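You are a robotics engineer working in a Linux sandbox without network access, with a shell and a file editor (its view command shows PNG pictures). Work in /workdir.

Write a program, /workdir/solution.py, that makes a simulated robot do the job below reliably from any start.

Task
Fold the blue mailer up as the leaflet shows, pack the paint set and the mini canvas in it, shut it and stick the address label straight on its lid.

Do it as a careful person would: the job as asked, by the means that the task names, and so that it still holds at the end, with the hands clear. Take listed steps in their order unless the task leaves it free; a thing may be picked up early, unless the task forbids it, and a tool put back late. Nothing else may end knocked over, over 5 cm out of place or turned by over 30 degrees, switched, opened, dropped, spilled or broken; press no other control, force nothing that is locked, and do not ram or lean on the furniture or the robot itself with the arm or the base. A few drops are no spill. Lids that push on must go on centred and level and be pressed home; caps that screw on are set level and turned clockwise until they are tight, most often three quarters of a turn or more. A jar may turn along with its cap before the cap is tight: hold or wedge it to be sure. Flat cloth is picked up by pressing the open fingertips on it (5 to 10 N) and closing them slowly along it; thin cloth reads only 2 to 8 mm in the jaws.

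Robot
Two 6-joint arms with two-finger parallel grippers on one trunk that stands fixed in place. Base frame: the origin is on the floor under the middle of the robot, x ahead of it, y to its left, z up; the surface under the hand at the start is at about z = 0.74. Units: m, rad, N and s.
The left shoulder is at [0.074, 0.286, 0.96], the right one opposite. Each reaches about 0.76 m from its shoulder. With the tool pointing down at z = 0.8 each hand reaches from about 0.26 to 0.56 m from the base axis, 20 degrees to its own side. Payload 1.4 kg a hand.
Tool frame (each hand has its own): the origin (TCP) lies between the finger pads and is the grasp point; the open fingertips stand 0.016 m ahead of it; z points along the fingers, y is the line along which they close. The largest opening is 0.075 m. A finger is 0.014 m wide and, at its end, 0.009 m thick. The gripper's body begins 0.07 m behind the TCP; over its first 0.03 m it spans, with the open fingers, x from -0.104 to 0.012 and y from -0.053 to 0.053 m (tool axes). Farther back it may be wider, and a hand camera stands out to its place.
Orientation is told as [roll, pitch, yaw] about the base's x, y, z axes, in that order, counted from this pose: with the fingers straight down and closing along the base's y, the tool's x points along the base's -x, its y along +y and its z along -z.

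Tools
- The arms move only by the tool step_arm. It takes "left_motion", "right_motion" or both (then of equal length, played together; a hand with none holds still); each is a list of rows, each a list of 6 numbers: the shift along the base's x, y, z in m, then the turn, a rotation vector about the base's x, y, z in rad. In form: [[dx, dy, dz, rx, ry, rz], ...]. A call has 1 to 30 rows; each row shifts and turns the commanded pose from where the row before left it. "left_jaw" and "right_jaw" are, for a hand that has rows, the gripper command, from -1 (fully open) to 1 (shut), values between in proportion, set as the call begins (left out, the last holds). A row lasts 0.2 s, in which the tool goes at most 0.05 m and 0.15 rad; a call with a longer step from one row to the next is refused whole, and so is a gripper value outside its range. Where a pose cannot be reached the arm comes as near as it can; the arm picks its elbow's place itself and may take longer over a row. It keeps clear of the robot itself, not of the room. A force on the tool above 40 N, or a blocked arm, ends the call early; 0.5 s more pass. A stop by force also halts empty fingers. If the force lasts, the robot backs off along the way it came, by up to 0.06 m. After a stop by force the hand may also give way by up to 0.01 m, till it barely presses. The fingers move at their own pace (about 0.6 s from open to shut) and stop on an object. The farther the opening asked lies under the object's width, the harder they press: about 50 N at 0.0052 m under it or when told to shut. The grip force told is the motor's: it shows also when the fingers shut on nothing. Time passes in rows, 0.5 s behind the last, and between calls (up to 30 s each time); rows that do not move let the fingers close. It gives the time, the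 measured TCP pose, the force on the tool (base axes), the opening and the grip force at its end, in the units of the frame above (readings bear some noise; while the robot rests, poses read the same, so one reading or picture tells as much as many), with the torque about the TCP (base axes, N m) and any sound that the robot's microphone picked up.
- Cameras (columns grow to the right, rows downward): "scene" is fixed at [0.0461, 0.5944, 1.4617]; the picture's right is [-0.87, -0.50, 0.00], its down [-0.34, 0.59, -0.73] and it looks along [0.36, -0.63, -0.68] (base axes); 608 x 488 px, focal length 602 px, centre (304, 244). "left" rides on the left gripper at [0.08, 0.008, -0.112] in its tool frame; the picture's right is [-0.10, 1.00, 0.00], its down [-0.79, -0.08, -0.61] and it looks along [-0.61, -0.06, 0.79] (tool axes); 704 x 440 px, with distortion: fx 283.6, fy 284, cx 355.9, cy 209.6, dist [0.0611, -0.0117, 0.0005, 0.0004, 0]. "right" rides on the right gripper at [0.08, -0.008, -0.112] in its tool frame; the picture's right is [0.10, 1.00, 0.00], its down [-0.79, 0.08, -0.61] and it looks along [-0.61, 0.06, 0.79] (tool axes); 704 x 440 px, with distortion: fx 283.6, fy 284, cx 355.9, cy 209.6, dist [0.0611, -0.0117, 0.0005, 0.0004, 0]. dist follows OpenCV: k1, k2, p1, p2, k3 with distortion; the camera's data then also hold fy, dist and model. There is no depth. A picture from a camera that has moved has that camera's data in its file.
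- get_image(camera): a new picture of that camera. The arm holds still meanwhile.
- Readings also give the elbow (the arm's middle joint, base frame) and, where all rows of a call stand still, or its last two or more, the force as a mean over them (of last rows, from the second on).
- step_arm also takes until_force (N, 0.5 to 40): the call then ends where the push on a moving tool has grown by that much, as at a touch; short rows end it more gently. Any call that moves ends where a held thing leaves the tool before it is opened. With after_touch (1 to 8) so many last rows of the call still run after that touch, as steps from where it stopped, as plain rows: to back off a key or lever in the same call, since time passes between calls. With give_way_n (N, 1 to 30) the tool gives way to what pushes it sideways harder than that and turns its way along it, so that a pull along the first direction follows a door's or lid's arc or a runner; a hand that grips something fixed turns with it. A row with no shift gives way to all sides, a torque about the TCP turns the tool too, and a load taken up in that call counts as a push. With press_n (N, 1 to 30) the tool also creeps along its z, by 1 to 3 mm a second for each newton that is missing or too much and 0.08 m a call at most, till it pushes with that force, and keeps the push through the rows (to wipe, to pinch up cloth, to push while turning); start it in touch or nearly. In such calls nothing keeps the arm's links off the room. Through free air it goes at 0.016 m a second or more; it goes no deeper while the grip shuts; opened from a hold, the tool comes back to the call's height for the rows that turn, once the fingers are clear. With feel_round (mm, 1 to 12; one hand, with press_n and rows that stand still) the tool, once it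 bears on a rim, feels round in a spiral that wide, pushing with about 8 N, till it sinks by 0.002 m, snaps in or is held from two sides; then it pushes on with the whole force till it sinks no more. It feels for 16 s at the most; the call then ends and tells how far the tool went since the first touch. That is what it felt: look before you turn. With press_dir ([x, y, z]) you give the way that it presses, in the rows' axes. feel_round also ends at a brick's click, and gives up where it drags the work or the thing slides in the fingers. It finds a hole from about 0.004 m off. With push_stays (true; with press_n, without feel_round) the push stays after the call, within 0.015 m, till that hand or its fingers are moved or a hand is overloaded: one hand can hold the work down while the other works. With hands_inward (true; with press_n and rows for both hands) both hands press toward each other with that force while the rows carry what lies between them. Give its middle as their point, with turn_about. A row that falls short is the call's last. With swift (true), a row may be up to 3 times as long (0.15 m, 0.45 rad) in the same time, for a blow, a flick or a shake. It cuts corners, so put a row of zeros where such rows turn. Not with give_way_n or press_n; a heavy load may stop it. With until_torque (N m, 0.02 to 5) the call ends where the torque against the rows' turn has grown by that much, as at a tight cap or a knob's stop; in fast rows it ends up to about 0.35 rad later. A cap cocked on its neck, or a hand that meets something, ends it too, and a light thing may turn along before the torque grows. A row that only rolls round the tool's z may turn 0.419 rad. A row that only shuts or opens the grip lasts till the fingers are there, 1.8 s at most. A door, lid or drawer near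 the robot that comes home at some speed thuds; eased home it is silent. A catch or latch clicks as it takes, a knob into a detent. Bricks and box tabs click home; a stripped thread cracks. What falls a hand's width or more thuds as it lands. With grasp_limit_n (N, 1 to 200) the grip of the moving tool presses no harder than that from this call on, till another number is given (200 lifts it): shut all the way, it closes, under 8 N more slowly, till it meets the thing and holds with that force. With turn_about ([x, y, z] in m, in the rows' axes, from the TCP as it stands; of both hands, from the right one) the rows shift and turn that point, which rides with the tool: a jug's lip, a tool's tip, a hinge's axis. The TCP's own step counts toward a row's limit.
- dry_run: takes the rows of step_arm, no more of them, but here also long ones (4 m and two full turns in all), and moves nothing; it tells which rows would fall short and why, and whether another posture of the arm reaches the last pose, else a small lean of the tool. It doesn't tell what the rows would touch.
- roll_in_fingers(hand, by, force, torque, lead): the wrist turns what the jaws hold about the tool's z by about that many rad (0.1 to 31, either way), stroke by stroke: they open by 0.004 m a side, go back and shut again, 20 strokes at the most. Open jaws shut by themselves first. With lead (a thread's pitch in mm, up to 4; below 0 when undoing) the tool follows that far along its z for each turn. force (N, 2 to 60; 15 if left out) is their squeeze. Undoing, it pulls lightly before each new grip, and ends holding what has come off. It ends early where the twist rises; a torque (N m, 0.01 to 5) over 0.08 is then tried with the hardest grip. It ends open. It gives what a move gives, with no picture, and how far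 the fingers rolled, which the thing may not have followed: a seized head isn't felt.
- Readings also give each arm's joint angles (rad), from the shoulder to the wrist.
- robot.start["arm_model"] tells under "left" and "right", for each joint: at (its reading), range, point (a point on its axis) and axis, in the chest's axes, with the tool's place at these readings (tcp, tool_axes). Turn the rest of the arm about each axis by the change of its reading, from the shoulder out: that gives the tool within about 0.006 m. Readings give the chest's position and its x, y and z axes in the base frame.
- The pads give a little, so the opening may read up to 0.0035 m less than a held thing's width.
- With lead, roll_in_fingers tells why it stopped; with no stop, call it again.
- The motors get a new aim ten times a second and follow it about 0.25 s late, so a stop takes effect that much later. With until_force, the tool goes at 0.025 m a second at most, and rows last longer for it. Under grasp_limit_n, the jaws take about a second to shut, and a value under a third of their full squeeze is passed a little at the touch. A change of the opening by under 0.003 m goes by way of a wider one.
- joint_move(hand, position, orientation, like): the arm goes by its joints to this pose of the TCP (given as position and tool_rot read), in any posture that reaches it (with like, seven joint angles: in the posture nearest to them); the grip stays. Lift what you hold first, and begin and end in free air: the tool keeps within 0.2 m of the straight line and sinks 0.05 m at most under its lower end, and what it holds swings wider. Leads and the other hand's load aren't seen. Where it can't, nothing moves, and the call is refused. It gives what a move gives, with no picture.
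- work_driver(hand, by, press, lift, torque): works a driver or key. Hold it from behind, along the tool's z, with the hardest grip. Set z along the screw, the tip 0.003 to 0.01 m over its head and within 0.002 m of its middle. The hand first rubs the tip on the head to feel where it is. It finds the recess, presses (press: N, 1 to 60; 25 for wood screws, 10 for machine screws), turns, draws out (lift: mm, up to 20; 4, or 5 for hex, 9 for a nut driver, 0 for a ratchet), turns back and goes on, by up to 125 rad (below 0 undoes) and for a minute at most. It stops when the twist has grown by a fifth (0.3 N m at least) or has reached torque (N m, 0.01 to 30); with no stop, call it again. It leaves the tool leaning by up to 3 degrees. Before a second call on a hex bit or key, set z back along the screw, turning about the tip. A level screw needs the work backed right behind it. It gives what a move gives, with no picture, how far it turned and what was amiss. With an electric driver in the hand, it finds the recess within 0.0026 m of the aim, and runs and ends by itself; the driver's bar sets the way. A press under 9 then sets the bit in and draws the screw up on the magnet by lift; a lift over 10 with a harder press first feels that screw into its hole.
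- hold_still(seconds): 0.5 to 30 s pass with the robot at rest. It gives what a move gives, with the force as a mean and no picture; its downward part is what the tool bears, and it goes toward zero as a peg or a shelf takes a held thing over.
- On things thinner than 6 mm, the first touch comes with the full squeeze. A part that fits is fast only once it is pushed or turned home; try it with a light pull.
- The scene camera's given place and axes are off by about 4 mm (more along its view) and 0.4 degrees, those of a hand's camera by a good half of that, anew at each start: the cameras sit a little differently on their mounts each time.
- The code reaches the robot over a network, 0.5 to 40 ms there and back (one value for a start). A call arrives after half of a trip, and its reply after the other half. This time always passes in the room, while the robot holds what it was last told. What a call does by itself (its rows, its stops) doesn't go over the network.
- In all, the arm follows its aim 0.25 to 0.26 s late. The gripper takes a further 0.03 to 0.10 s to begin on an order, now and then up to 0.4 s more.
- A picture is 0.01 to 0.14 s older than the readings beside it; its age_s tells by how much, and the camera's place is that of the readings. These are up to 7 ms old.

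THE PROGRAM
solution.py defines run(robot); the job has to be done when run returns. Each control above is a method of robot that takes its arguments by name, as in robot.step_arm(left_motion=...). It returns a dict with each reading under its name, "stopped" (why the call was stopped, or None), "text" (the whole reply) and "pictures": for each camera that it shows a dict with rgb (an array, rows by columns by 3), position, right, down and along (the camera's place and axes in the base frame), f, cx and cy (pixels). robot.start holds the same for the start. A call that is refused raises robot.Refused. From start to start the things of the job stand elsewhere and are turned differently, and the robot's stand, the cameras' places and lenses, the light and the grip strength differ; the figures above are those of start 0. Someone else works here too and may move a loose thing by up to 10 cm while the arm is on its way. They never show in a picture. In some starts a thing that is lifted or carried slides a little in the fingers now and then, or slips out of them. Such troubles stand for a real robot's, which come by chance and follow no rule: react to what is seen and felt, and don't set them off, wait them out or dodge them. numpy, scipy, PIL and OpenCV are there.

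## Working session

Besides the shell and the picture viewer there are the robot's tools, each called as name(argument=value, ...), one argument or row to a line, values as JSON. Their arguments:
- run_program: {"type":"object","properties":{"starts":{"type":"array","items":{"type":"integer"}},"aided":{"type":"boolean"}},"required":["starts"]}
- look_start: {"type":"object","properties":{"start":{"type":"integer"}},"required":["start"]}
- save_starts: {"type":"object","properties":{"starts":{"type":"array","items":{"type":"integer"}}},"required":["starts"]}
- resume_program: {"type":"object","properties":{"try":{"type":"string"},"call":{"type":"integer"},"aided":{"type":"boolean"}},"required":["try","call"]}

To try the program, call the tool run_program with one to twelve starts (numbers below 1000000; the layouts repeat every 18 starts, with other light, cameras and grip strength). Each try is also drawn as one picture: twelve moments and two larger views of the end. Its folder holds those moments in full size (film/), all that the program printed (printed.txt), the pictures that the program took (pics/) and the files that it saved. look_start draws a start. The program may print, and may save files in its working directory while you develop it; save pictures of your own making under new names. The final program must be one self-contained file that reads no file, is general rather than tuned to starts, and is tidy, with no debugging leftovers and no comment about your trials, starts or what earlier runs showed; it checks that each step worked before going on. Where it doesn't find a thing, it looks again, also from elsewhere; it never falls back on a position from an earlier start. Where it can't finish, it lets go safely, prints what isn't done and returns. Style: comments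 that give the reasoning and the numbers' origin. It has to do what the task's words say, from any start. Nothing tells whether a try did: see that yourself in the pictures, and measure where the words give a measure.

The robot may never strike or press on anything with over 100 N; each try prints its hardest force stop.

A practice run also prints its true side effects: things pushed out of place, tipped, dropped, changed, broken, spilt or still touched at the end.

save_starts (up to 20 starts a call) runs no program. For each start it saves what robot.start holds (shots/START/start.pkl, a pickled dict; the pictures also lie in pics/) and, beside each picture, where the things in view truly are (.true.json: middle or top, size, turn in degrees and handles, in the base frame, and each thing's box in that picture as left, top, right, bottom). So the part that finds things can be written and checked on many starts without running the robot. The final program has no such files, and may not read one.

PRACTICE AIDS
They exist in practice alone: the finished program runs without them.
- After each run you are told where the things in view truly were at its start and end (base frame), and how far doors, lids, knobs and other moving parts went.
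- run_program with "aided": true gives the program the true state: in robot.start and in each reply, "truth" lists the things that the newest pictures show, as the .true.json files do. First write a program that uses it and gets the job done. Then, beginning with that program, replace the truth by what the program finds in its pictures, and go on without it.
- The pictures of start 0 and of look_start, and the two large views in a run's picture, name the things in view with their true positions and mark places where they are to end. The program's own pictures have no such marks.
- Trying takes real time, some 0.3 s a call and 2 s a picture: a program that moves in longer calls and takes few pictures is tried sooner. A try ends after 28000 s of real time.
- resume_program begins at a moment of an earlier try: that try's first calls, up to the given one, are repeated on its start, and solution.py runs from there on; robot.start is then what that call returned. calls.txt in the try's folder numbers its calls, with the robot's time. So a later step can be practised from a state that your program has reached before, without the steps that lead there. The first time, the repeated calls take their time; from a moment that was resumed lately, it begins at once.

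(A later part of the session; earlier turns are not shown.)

View /workdir/pics/z.png

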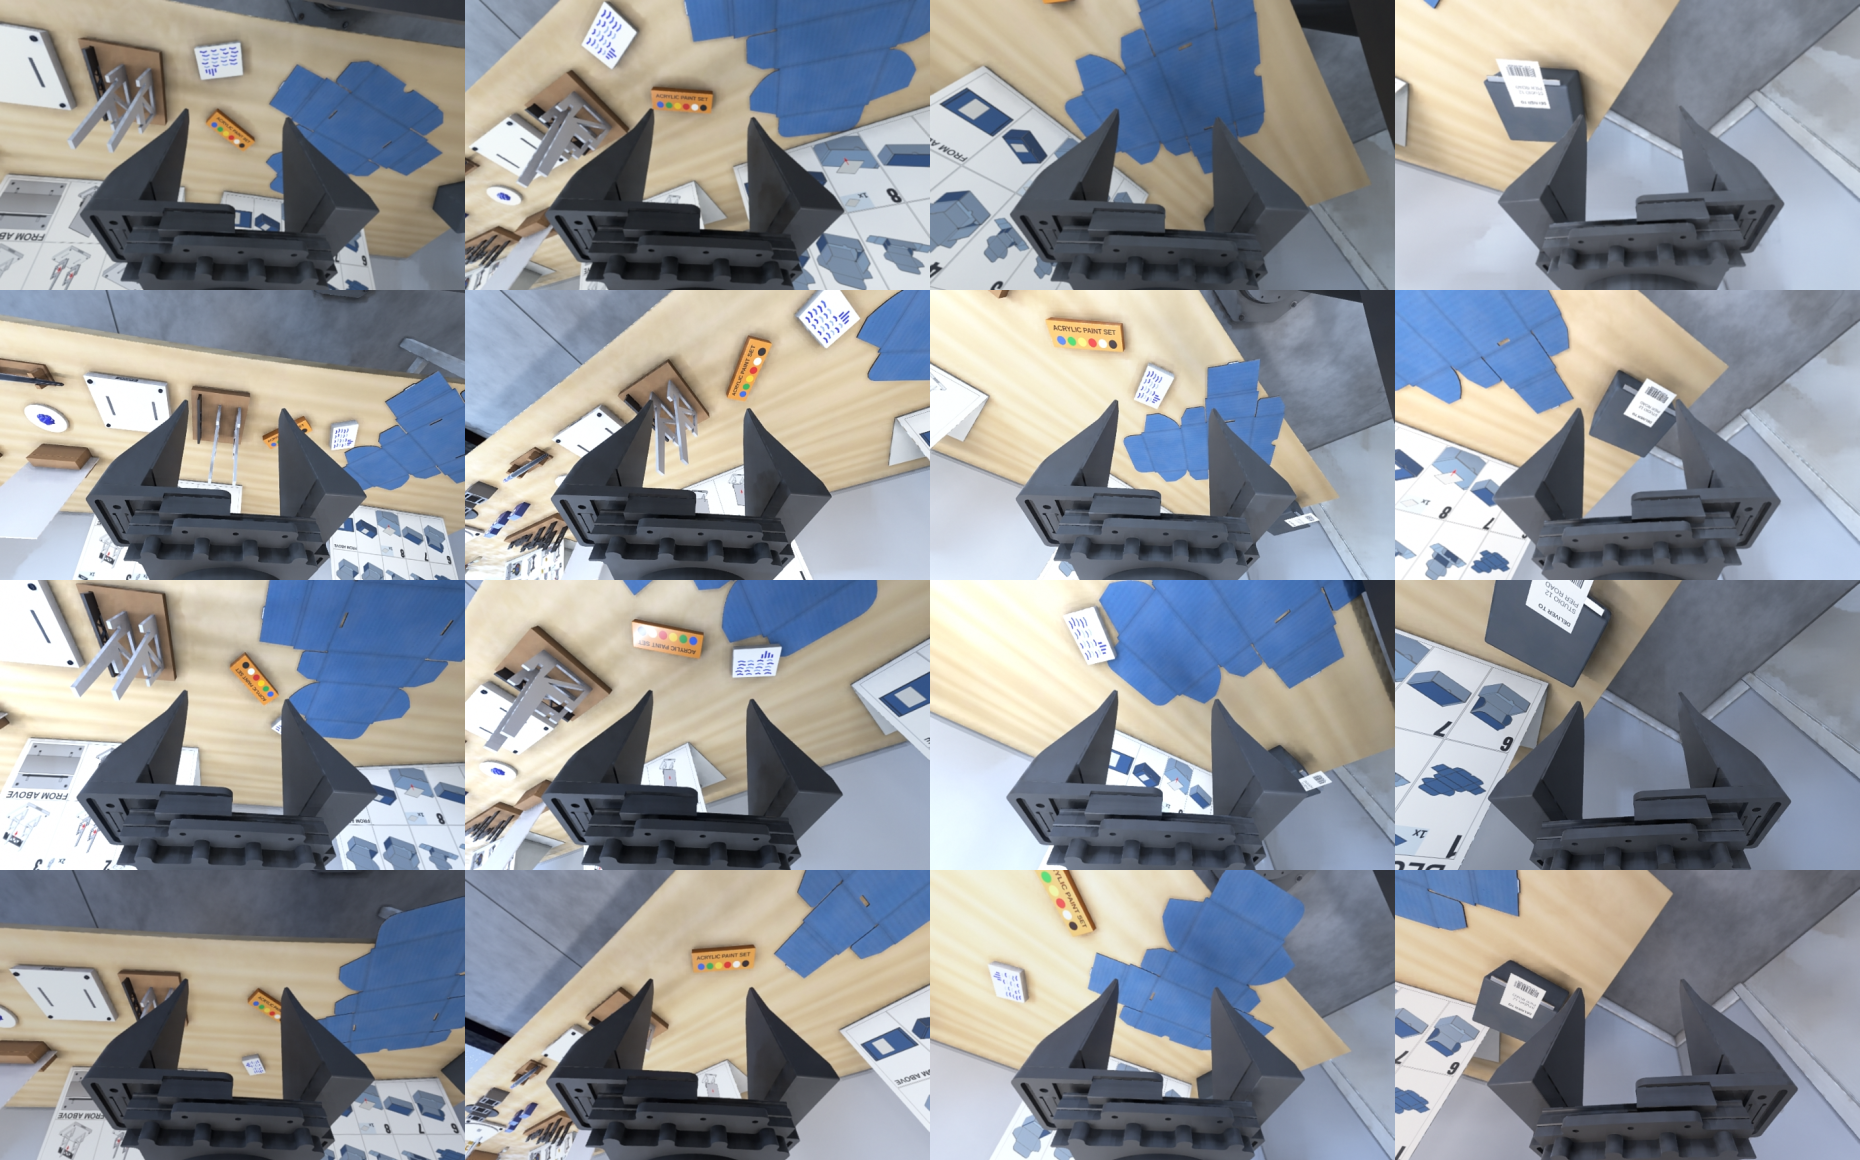

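```bash
cd /workdir; ls; wc -l src/*.py x.py; cat b; cat o
```

```text
b
body.py
build.py
cal0.py
cal3.py
dr.py
draw.py
e20.py
e21.py
e22.py
e23.py
e24.py
e25.py
e26.py
e27.py
e28.py
e29.py
e30.py
e31.py
e32.py
e33.py
e34.py
e35.py
e36.py
e37.py
e38.py
e39.py
e40.py
e41.py
e42.py
e43.py
e44.py
e45.py
e46.py
fix_003_start0.pkl
fix_003_start7.pkl
fs.py
geo0.py
guard.py
lg.py
maps.py
mock.py
o
old
pics
pv.py
reach.py
replay.py
runs
rv.py
s7.py
shots
solution.py
src
st.py
start0
stiff.py
sv.py
t1.py
t2.py
t3.py
t4.py
t5.py
t6.py
t7.py
t8.py
t9.py
tr.py
util.py
x.py
x_old.py
  216 src/arm.py
  170 src/bench.py
  124 src/blank.py
   46 src/dev.py
  439 src/fold.py
   84 src/hand.py
  184 src/kin.py
  133 src/mailer.py
  209 src/plan.py
   55 src/see.py
  105 src/survey.py
   51 x.py
 1816 total
#!/bin/bash
# b eN [run mark]
e=$1; shift; cat x.py $e.py > /tmp/exp.py; python3 build.py /tmp/exp.py "$@"
#!/bin/bash
n=$(ls runs|tail -1|cut -c1-3); for d in runs/${1:-$n}_*; do echo "## $d"; sed 's/np.float64//g; s/\(\.[0-9][0-9][0-9]\)[0-9]\{5,\}/\1/g; s/  */ /g' $d/out.txt | grep -v '^ *[~^]*$'; done
```

```bash
cd /workdir; cat src/kin.py src/see.py src/hand.py src/arm.py
```

```text
import contextlib
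import itertools
import math
import re
import time

import cv2
import numpy as np
from scipy import ndimage, sparse
from scipy.sparse.csgraph import dijkstra
from scipy.spatial import ConvexHull, cKDTree
from scipy.spatial.distance import cdist
from scipy.spatial.transform import Rotation

EX, EY, EZ = np.eye(3)
HANDS = ("left", "right")
TABLE = 0.740
DOWN = np.diag([-1.0, 1.0, -1.0])   # tool axes (columns) at tool_rot = 0


def unit(v):
    v = np.asarray(v, float)
    return v / np.linalg.norm(v)


def cross(a, b):
    """np.cross for one pair, many times faster."""
    return np.array([a[1] * b[2] - a[2] * b[1], a[2] * b[0] - a[0] * b[2], a[0] * b[1] - a[1] * b[0]])


def dot(a, b):
    return (a * b).sum(-1)


def rot(vec):
    """Rotation matrix of a rotation vector."""
    return cv2.Rodrigues(np.asarray(vec, float))[0]


def rotvec(matrix):
    return Rotation.from_matrix(matrix).as_rotvec()


def wrap(angle):
    return (angle + np.pi) % (2 * np.pi) - np.pi


def pose(position=(0, 0, 0), axes=None):
    T = np.eye(4)
    T[:3, 3] = position
    if axes is not None:
        T[:3, :3] = axes
    return T


def inv(T):
    return pose(-T[:3, :3].T @ T[:3, 3], T[:3, :3].T)


def apply(T, points):
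    return np.asarray(points, float) @ T[:3, :3].T + T[:3, 3]


def turn_about(point, axis, angle):
    R = rot(np.asarray(axis, float) * angle)
    return pose(point - R @ point, R)


def between(A, B, s):
    """The pose a share s of the way from A to B."""
    turn = rotvec(B[:3, :3] @ A[:3, :3].T)
    return pose(A[:3, 3] + s * (B[:3, 3] - A[:3, 3]), rot(s * turn) @ A[:3, :3])


def shifted(T, shift):
    return pose(T[:3, 3] + shift, T[:3, :3])


def nudged(T, step):
    """T moved by a shift and a rotation vector in its own axes."""
    return T @ pose(step[:3], rot(step[3:]))


def on_table(x, y, yaw):
    return pose([x, y, TABLE], rot(yaw * EZ))


def yaw_of(T):
    return math.atan2(T[1, 0], T[0, 0])


def least_squares(errors, x, step, scale=None, rounds=4):
    """Gauss-Newton from x. Errors far beyond scale count little. Gives x, its errors and its information."""
    x = np.array(x, float)
    for _ in range(rounds):
        e = errors(x)
        J = np.array([(errors(x + d) - e) / step for d in step * np.eye(len(x))]).T
        change = np.zeros(len(x))
        for k in range(1 if scale is None else 4):
            weight = np.ones(len(e)) if k == 0 else 1 / (1 + ((e + J @ change) / scale) ** 2)
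            information = (J.T * weight) @ J + 1e-9 * np.eye(len(x))
            change = -np.linalg.solve(information, (J.T * weight) @ e)
        x += change
    return x, errors(x), information


def read_pose(reply, hand):
    R = Rotation.from_euler("xyz", reply[hand + "_tool_rot"]).as_matrix() @ DOWN
    return pose(reply[hand + "_position"], R)


class Kinematics:
    """One arm, from robot.start["arm_model"]; the unused third joint is left out."""
    JOINTS = [0, 1, 3, 4, 5, 6]
    # From the model: where the last two axes cross (tool axes), and the three links in the arm's plane.
    WRIST = np.array([-0.044, 0.0, -0.1663])
    UPPER_ARM, FOREARM, WRIST_LINK = 0.264, 0.2523, 0.074

    def __init__(self, start, hand):
        m = start["arm_model"][hand]
        chest = np.asarray(start["chest position"], float)
        self.at = np.array(m["at"])[self.JOINTS]
        self.range = np.array(m["range"])[self.JOINTS]
        self.points = np.array(m["point"])[self.JOINTS] + chest
        self.axes = np.array([unit(m["axis"][j]) for j in self.JOINTS])
        R = np.array(m["tool_axes"], float).T
        self.tool = pose(m["tcp"] + chest, Rotation.from_matrix(R).as_matrix())
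        self.zero, _, outward = self.layout(self.tool)
        self.sense = np.sign([self.axes[0, 2], 1, 1, 1, self.axes[4] @ outward, self.axes[5] @ R[:, 2]])

    def forward(self, q):
        """Tool pose, and a point on and the direction of each joint's axis."""
        T, points, axes = np.eye(4), [], []
        for p, a, d in zip(self.points, self.axes, q - self.at):
            points.append(apply(T, p))
            axes.append(T[:3, :3] @ a)
            T = T @ turn_about(p, a, d)
        return T @ self.tool, np.array(points), np.array(axes)

    def jacobian(self, q):
        T, points, axes = self.forward(q)
        return T, np.vstack([np.cross(axes, T[:3, 3] - points).T, axes.T])

    def layout(self, T):
        """The arm for tool poses, elbow up: its bends (NaN if too far), its joints' places, the fifth axis."""
        x, z = T[..., :3, 0], T[..., :3, 2]
        wrist = T[..., :3, :3] @ self.WRIST + T[..., :3, 3]
        away = wrist - self.points[0]
        heading = np.arctan2(away[..., 1], away[..., 0])
        radial = np.stack([np.cos(heading), np.sin(heading), 0 * heading], -1)
        normal = np.cross(EZ, radial)
        outward = np.cross(z, normal)
        outward /= np.linalg.norm(outward, axis=-1, keepdims=True) + 1e-12
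        pitch_joint = wrist + self.WRIST_LINK * np.cross(outward, normal)
        span = pitch_joint - self.points[0] - 0.02 * radial - 0.041 * EZ
        length, rise = np.linalg.norm(span, axis=-1), np.arctan2(span[..., 2], dot(span, radial))
        a, b = self.UPPER_ARM, self.FOREARM
        length = np.where((length < a + b) & (length > a - b), length, np.nan)
        upper = rise + np.arccos((length ** 2 + a ** 2 - b ** 2) / (2 * length * a))
        fore = rise - np.arccos((length ** 2 + b ** 2 - a ** 2) / (2 * length * b))
        pitch = np.arctan2(outward[..., 2], dot(outward, radial))
        roll = np.arctan2(dot(np.cross(x, outward), z), -dot(x, outward))
        bends = np.stack([heading, -upper, upper - fore, fore - pitch, np.arcsin(dot(z, normal)), roll], -1)
        elbow = pitch_joint - b * np.nan_to_num(np.cos(fore)[..., None] * radial + np.sin(fore)[..., None] * EZ)
        return bends, (wrist, pitch_joint, elbow), outward

    def posture(self, T):
        """Joint angles for tool poses; the ranges aren't enforced."""
        return self.at + self.sense * (self.layout(T)[0] - self.zero)

    def margin(self, q):
        """Distance of the nearest joint from its end (rad); below 0 is out of range."""
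        # A nearly straight elbow can't be steered, so its range counts as shorter.
        ends = np.minimum(q - self.range[:, 0], self.range[:, 1] - q).min(-1)
        return np.nan_to_num(np.minimum(ends, q[..., 2] - 0.3), nan=-1)

    def shape(self, T, hand):
        """Balls that cover the hand, the wrist's motors and the forearm."""
        _, (wrist, pitch_joint, elbow), outward = self.layout(T)
        centres = [wrist + 0.064 * outward] + [pitch_joint + s * (elbow - pitch_joint) for s in np.linspace(0, 1, 6)]
        centres = np.stack(centres, -2)
        # The radii include the margin that the robot keeps between its arms.
        radii = np.broadcast_to(np.c_[[0.042, 0.045] + [0.036] * 5], centres.shape[:-1] + (1,))
        return np.concatenate([placed(T, hand), np.concatenate([centres, radii], -1)], -2)


class Camera:
    """A picture with its lens, and the pose (columns: right, down, along) it was taken from."""

    def __init__(self, picture):
        self.rgb = np.asarray(picture["rgb"])
        self.f = np.array([picture["f"], picture.get("fy", picture["f"])])
        # The given centre counts from the picture's corner, numpy from the first pixel's middle.
        self.centre = np.array([picture["cx"], picture["cy"]]) - 0.5
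        self.dist = np.array(picture.get("dist", np.zeros(5)), float)
        axes = np.array([picture["right"], picture["down"], picture["along"]], float).T
        self.T = pose(picture["position"], Rotation.from_matrix(axes).as_matrix())
        self.given, self.arm = self.T, None

    @property
    def chroma(self):
        return self.rgb[..., 2].astype(np.float32) - self.rgb[..., 0]

    @property
    def blue(self):
        return self.chroma / (self.rgb[..., 2].astype(np.float32) + self.rgb[..., 0] + 20)

    def project(self, points, T=None):
        T = self.T if T is None else T
        p = (np.asarray(points, float) - T[:3, 3]) @ T[:3, :3]
        z = np.maximum(p[..., 2], 1e-3)
        x, y = p[..., 0] / z, p[..., 1] / z
        k1, k2, p1, p2, k3 = self.dist
        r2 = np.minimum(x * x + y * y, 3.0)   # the polynomial holds inside the picture only
        g = 1 + r2 * (k1 + r2 * (k2 + r2 * k3))
        out = np.stack([x * g + 2 * p1 * x * y + p2 * (r2 + 2 * x * x),
                        y * g + p1 * (r2 + 2 * y * y) + 2 * p2 * x * y], -1)
        return out * self.f + self.centre

    def rays(self, pixels):
        K = np.array([[self.f[0], 0, self.centre[0]], [0, self.f[1], self.centre[1]], [0, 0, 1]])
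        p = cv2.undistortPoints(np.asarray(pixels, float).reshape(-1, 1, 2), K, self.dist).reshape(-1, 2)
        return np.c_[p, np.ones(len(p))] @ self.T[:3, :3].T

    def on_plane(self, pixels, z):
        d = self.rays(pixels)
        return self.T[:3, 3] + d * ((z - self.T[2, 3]) / d[:, 2])[:, None]

    def inside(self, pixels, border=2):
        h, w = self.rgb.shape[:2]
        return ((pixels[..., 0] > border) & (pixels[..., 0] < w - 1 - border)
                & (pixels[..., 1] > border) & (pixels[..., 1] < h - 1 - border))


def sample(image, pixels):
    p = np.asarray(pixels, np.float32)
    flat = p.reshape(-1, p.shape[-2], 2) if p.ndim > 2 else p[None]
    out = cv2.remap(image, flat[..., 0], flat[..., 1], cv2.INTER_LINEAR, borderMode=cv2.BORDER_REPLICATE)
    return out.reshape(p.shape[:-1] + image.shape[2:])


TIP = 0.0135   # from the TCP to where the fingertips touch


def tool(tip, along, across):
    """The tool pose that has its fingertips at tip, points along one direction and closes across another."""
    z = unit(along)
    y = unit(across - z * (np.asarray(across, float) @ z))
    return pose(np.asarray(tip, float) - TIP * z, np.c_[np.cross(y, z), y, z])


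def tip_of(T):
    return apply(T, [0, 0, TIP])


def with_tip(tip, axes):
    return pose(np.asarray(tip, float) - TIP * axes[:, 2], axes)


def hand_shape(opening):
    """Balls (x, y, z, radius) that cover the fingers, the gripper's body, the wrist and the camera; tool axes."""
    # A finger is a triangle, flat on the tool's +x side and sloping away on the other: x, z and its thickness.
    edge = [(0.005, TIP - 0.002, 0.004), (-0.004, TIP - 0.002, 0.004), (-0.053, -0.039, 0.016),
            (-0.083, -0.048, 0.02), (-0.083, -0.06, 0.02), (0.005, -0.06, 0.02)]
    rim = np.vstack([np.linspace(a, b, n, endpoint=False)
                     for a, b, n in zip(edge, edge[1:] + edge[:1], (1, 7, 2, 1, 4, 7))])
    fingers = [(x, side * (opening / 2 + 0.002 + out * thick), z, 0.002)
               for x, z, thick in rim for side in (-1, 1) for out in (0, 1)]
    body = [(*p, 0.007) for p in itertools.product(np.linspace(-0.086, 0, 5), np.linspace(-0.045, 0.045, 6),
                                                   (-0.068, -0.09))]
    wrist = [(-0.046, 0, z, 0.03) for z in (-0.115, -0.14, -0.165)]
    stalk = [(x, 0, -0.128, 0.007) for x in np.arange(-0.01, 0.08, 0.015)]
    return np.array(fingers + body + wrist + stalk + [(0.088, 0, -0.121, 0.017)])


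SHUT_HAND = hand_shape(0.0)
AJAR_HAND = hand_shape(0.03)
OPEN_HAND = hand_shape(0.075)


def outermost(hand, count):
    """Some of the balls, far apart: enough to keep a hand off large things."""
    picked = [len(hand) - 1]
    while len(picked) < count:
        picked.append(cdist(hand[:, :3], hand[picked, :3]).min(1).argmax())
    return picked


OUTERMOST = outermost(OPEN_HAND, 40)


def upper(hand, beyond):
    """The hand without its fingertips."""
    return hand[hand[:, 2] < TIP - beyond]


def placed(T, balls):
    """Balls carried to one pose or to many."""
    centres = balls[:, :3] @ np.swapaxes(T[..., :3, :3], -1, -2) + T[..., None, :3, 3]
    return np.concatenate([centres, np.broadcast_to(balls[:, 3:], centres.shape[:-1] + (1,))], -1)


def box_distance(points, T, half):
    """Distance of each point from a box; below 0 inside."""
    d = np.abs(apply(inv(T), points)) - half
    return np.linalg.norm(np.maximum(d, 0), axis=-1) + np.minimum(d.max(-1), 0)


def gap_to_box(balls, T, half):
    return (box_distance(balls[..., :3], T, half) - balls[..., 3]).min(-1)


def gap_between(a, b):
    return (cdist(a[:, :3], b[:, :3]) - a[:, 3:] - b[:, 3]).min()


# The shelf that the arms stand on, with the margin that the robot keeps from it.
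PLATE = pose([0.0, 0.0, 0.826]), np.array([0.166, 0.43, 0.034])


# The four long edges of the shut fingers, up to 0.04 m from their tips.
FINGER_EDGES = np.array([(x, side * (0.0072 + 0.19 * d), TIP - d) for d in np.arange(0, 0.04, 0.001)
                         for x in (0.0055, -0.007 - 0.9 * max(0, d - 0.002)) for side in (-1, 1)])


class Trouble(Exception):
    """A step that didn't work."""


class Arm:
    """One arm: its readings, its command, and the calibration that turns readings into true poses."""
    # Calibration: joint offsets, sag per N m of weight, shift and tilt of the shoulder, camera mount.
    SPREAD = np.r_[np.radians([2, 2, 2, 3, 2, 2]), np.radians([0.001, 0.06, 0.1, 0.25, 0.25, 0.5]),
                   0.015, 0.008, 0.008, np.radians([0.3, 0.7]), [0.002] * 3, np.radians([0.25] * 3)]
    USUAL = np.r_[np.zeros(6), np.radians([0, 0.02, 0.03, 0.45, 0.4, 0.5]), np.zeros(11)]
    STIFFNESS = np.array([150, 250, 120, 20, 10, 12.0])   # N m a radian, from pressing on the table

    def __init__(self, start, hand):
        self.hand = hand
        self.side = 1 if hand == "left" else -1
        self.kin = Kinematics(start, hand)
        self.fix = self.USUAL.copy()
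        self.command = read_pose(start, hand)
        self.read(start)
        self.mount = inv(self.reading) @ Camera(start["pictures"][hand]).T
        self.aim = self.now()
        self.usual_weight = self.weight(self.kin.posture(pose([0.38, 0.1 * self.side, 0.78], DOWN)))[1]

    def read(self, reply):
        self.reading = read_pose(reply, self.hand)
        self.q = np.array(reply[self.hand + "_joint angles"])[Kinematics.JOINTS]
        self.opening = reply[self.hand + "_opening"]
        self.squeeze = reply[self.hand + "_gripper_force"]
        self.force = np.array(reply.get(self.hand + "_mean force", reply[self.hand + "_ft_force"]))

    def weight(self, q):
        """The tool's pose by the readings and the torque of the arm's own weight at each joint."""
        T, p, a = self.kin.forward(q)
        # Rough masses: their scale is absorbed by the fitted sag.
        masses = np.array([0, 1.4, 1.0, 0.45, 0.4, 0.7])
        centres = np.array([p[0], (p[1] + p[2]) / 2, (p[2] + p[3]) / 2, p[4], p[5], apply(T, [-0.04, 0, -0.09])])
        beyond = np.cumsum(masses[::-1])[::-1]
        moment = np.cumsum((masses[:, None] * centres)[::-1], 0)[::-1] - beyond[:, None] * p
        return T, 9.81 * (moment[:, 0] * a[:, 1] - moment[:, 1] * a[:, 0])

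    def correction(self, q, fix=None, weight=None):
        """The true tool pose is this times the pose that is read at q."""
        fix = self.fix if fix is None else fix
        T, torque = self.weight(q) if weight is None else weight
        bent = self.kin.forward(q + fix[:6] + fix[6:12] * torque)[0]
        shoulder = self.kin.points[0]
        tilt = rot([fix[15], fix[16], 0])
        return pose(shoulder - tilt @ shoulder + fix[12:15], tilt) @ bent @ inv(T)

    def lens(self, fix=None):
        fix = self.fix if fix is None else fix
        return self.mount @ pose(fix[17:20], rot(fix[20:23]))

    def now(self):
        return self.correction(self.q) @ self.reading

    def solve(self, target):
        """The command and the joint angles that give a true pose."""
        command, q = target, self.q
        for _ in range(3):
            command = inv(self.correction(q)) @ target
            found = self.kin.posture(command)
            q = q if np.isnan(found).any() else found
        return command, found

    def loaded(self, T, force, at=None, torque=0):
        """Where to aim so that the hand stands at T while it pushes at a point (its tips) and twists so hard."""
        q = self.solve(T)[1]
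        if np.isnan(q).any():
            return T
        free, J = self.kin.jacobian(q)
        wrench = np.r_[force, cross((tip_of(T) if at is None else at) - T[:3, 3], force) + torque]
        bent = self.kin.forward(q + J.T @ wrench / self.STIFFNESS)[0]
        return pose(T[:3, 3] + bent[:3, 3] - free[:3, 3], bent[:3, :3] @ free[:3, :3].T @ T[:3, :3])

    def reach(self, T):
        """How far true poses are from the joints' ends, at 0.1 m for a radian; the sag is taken as in a usual pose."""
        offset = self.fix[:6] + self.fix[6:12] * self.usual_weight
        return 0.1 * self.kin.margin(self.kin.posture(pose(-self.fix[12:15]) @ T) - offset)

    def room(self, T, hand=SHUT_HAND):
        return np.minimum(self.reach(T), gap_to_box(self.kin.shape(T, hand), *PLATE))


class Rig:
    """Both arms, moved along lists of true poses."""

    def __init__(self, robot):
        self.robot = robot
        self.arms = {h: Arm(robot.start, h) for h in HANDS}
        self.left, self.right = self.arms["left"], self.arms["right"]
        self.reply, self.clicks = robot.start, 0

    def take(self, reply):
        self.reply = reply
        self.clicks += "click" in reply["text"]
        for arm in self.arms.values():
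            arm.read(reply)
        return reply

    def play(self, paths, jaws=None, **options):
        """Each path is a list of true poses, one a row. Returns whether the rows ended at a touch that was asked for."""
        count = max(len(p) for p in paths.values())
        paths = {arm: list(path) + [path[-1]] * (count - len(path)) for arm, path in paths.items()}
        commands = {arm: [] for arm in paths}
        for arm, path in paths.items():
            for target in path:
                command, found = arm.solve(target)
                if arm.kin.margin(found) < -0.02:
                    raise Trouble(f"the {arm.hand} hand can't reach {np.round(target[:3, 3], 3)}")
                commands[arm].append(command)
        first = 0
        while first < count:
            last = min(first + 24, count)
            ahead = {arm: commands[arm][first:last] for arm in paths}
            # After a stop the first step may be a long one.
            lead = math.ceil(max(rows_between(arm.command, ahead[arm][0], 1) for arm in paths) / 1.05)
            arguments = {arm.hand + "_jaw": jaw(w) for arm, w in (jaws or {}).items()}
            for arm in paths:
                poses = [between(arm.command, ahead[arm][0], k / lead) for k in range(lead)] or [arm.command]
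                poses += ahead[arm]
                arguments[arm.hand + "_motion"] = [
                    np.r_[B[:3, 3] - A[:3, 3], rotvec(B[:3, :3] @ A[:3, :3].T)].tolist() for A, B in zip(poses, poses[1:])]
            try:
                reply = self.take(self.robot.step_arm(**arguments, **options))
            except self.robot.Refused as refusal:
                raise Trouble(str(refusal)) from None
            for arm in paths:
                arm.command, arm.aim = commands[arm][last - 1], paths[arm][last - 1]
            stop = reply["stopped"]
            if stop:
                # A stop drops the commands of both hands to somewhere near their poses.
                for arm in self.arms.values():
                    self.anchor(arm)
                if "left the tool" in stop:
                    last = first + max(0, int(re.search(r"row (\d+)", stop)[1]) - max(lead, 1))
                elif "until_force" in options:
                    return True
                else:
                    raise Trouble(stop)
            elif "out of reach" in reply["text"]:
                for arm in paths:
                    self.anchor(arm)
                raise Trouble(next(line for line in reply["text"].splitlines() if "out of reach" in line))
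            first = last
        return False

    def move(self, goals, speed=0.2, jaws=None, **options):
        """Straight through each hand's list of poses; both hands keep in step."""
        goals = {a: g if isinstance(g, list) else [g] for a, g in goals.items()}
        paths = {arm: [] for arm in goals}
        last = {arm: arm.aim for arm in goals}
        for k in range(max(len(g) for g in goals.values())):
            ends = {arm: g[min(k, len(g) - 1)] for arm, g in goals.items()}
            count = max(1, math.ceil(max(rows_between(last[arm], ends[arm], speed) for arm in goals)))
            for arm in goals:
                paths[arm] += [between(last[arm], ends[arm], (i + 1) / count) for i in range(count)]
            last = ends
        return self.play(paths, jaws, **options)

    def swing(self, goals, jaws=None):
        """Through free air by the joints, which keeps the wrists inside their ranges."""
        paths = {}
        for arm, target in goals.items():
            start, end = arm.kin.posture(arm.aim), arm.kin.posture(target)
            if arm.kin.margin(end) < 0:
                raise Trouble(f"the {arm.hand} hand can't reach {np.round(target[:3, 3], 3)}")
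            start = arm.q if np.isnan(start).any() else start
            fine = [arm.kin.forward(q)[0] for q in np.linspace(start, end, 9)]
            offset = arm.aim @ inv(fine[0])
            fine = [between(offset @ T, T, k / 8) for k, T in enumerate(fine)]
            # The joints' own way may sag between its ends.
            low = [apply(T, OPEN_HAND[:, :3])[:, 2].min() for T in fine]
            fine = [shifted(T, max(0, min(low[0], low[-1]) - z) * EZ) for T, z in zip(fine, low)]
            count = math.ceil(8 * max(rows_between(A, B, 0.25) for A, B in zip(fine, fine[1:])) + 0.01)
            paths[arm] = [between(fine[min(int(s), 7)], fine[min(int(s), 7) + 1], s - min(int(s), 7))
                          for s in np.linspace(0, 8, count + 1)[1:]]
        return self.play(paths, jaws)

    def grip(self, widths, **options):
        return self.play({arm: [arm.aim] * 3 for arm in widths}, widths, **options)

    def wait(self, seconds):
        parts = math.ceil(seconds / 30)
        for _ in range(parts):
            self.take(self.robot.hold_still(seconds=seconds / parts))

    def anchor(self, arm):
        """Makes the command known again by sending the arm to where it is."""
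        arm.command, arm.aim = arm.reading, arm.now()
        angles = Rotation.from_matrix(arm.command[:3, :3] @ DOWN).as_euler("xyz")
        with contextlib.suppress(self.robot.Refused):
            self.take(self.robot.joint_move(hand=arm.hand, position=arm.command[:3, 3].tolist(),
                                            orientation=angles.tolist(), like=np.insert(arm.q, 2, 0).tolist()))

    def look(self, name):
        """A picture with the calibrated pose of its camera."""
        camera = Camera(self.robot.get_image(camera=name)["pictures"][name])
        if name in self.arms:
            arm = self.arms[name]
            camera.arm, camera.q, camera.reading = arm, arm.q, arm.reading
            camera.T = arm.now() @ arm.lens()
        return camera


def jaw(width):
    return float(np.clip(1 - 2 * width / 0.075, -1, 1))


def rows_between(A, B, speed):
    """Rows from A to B; a row lasts 0.2 s and may hold 0.05 m and 0.15 rad."""
    shift = np.linalg.norm(B[:3, 3] - A[:3, 3])
    turn = np.linalg.norm(rotvec(B[:3, :3] @ A[:3, :3].T))
    return max(shift / min(0.2 * speed, 0.045), turn / min(0.135, 2 * speed))
```

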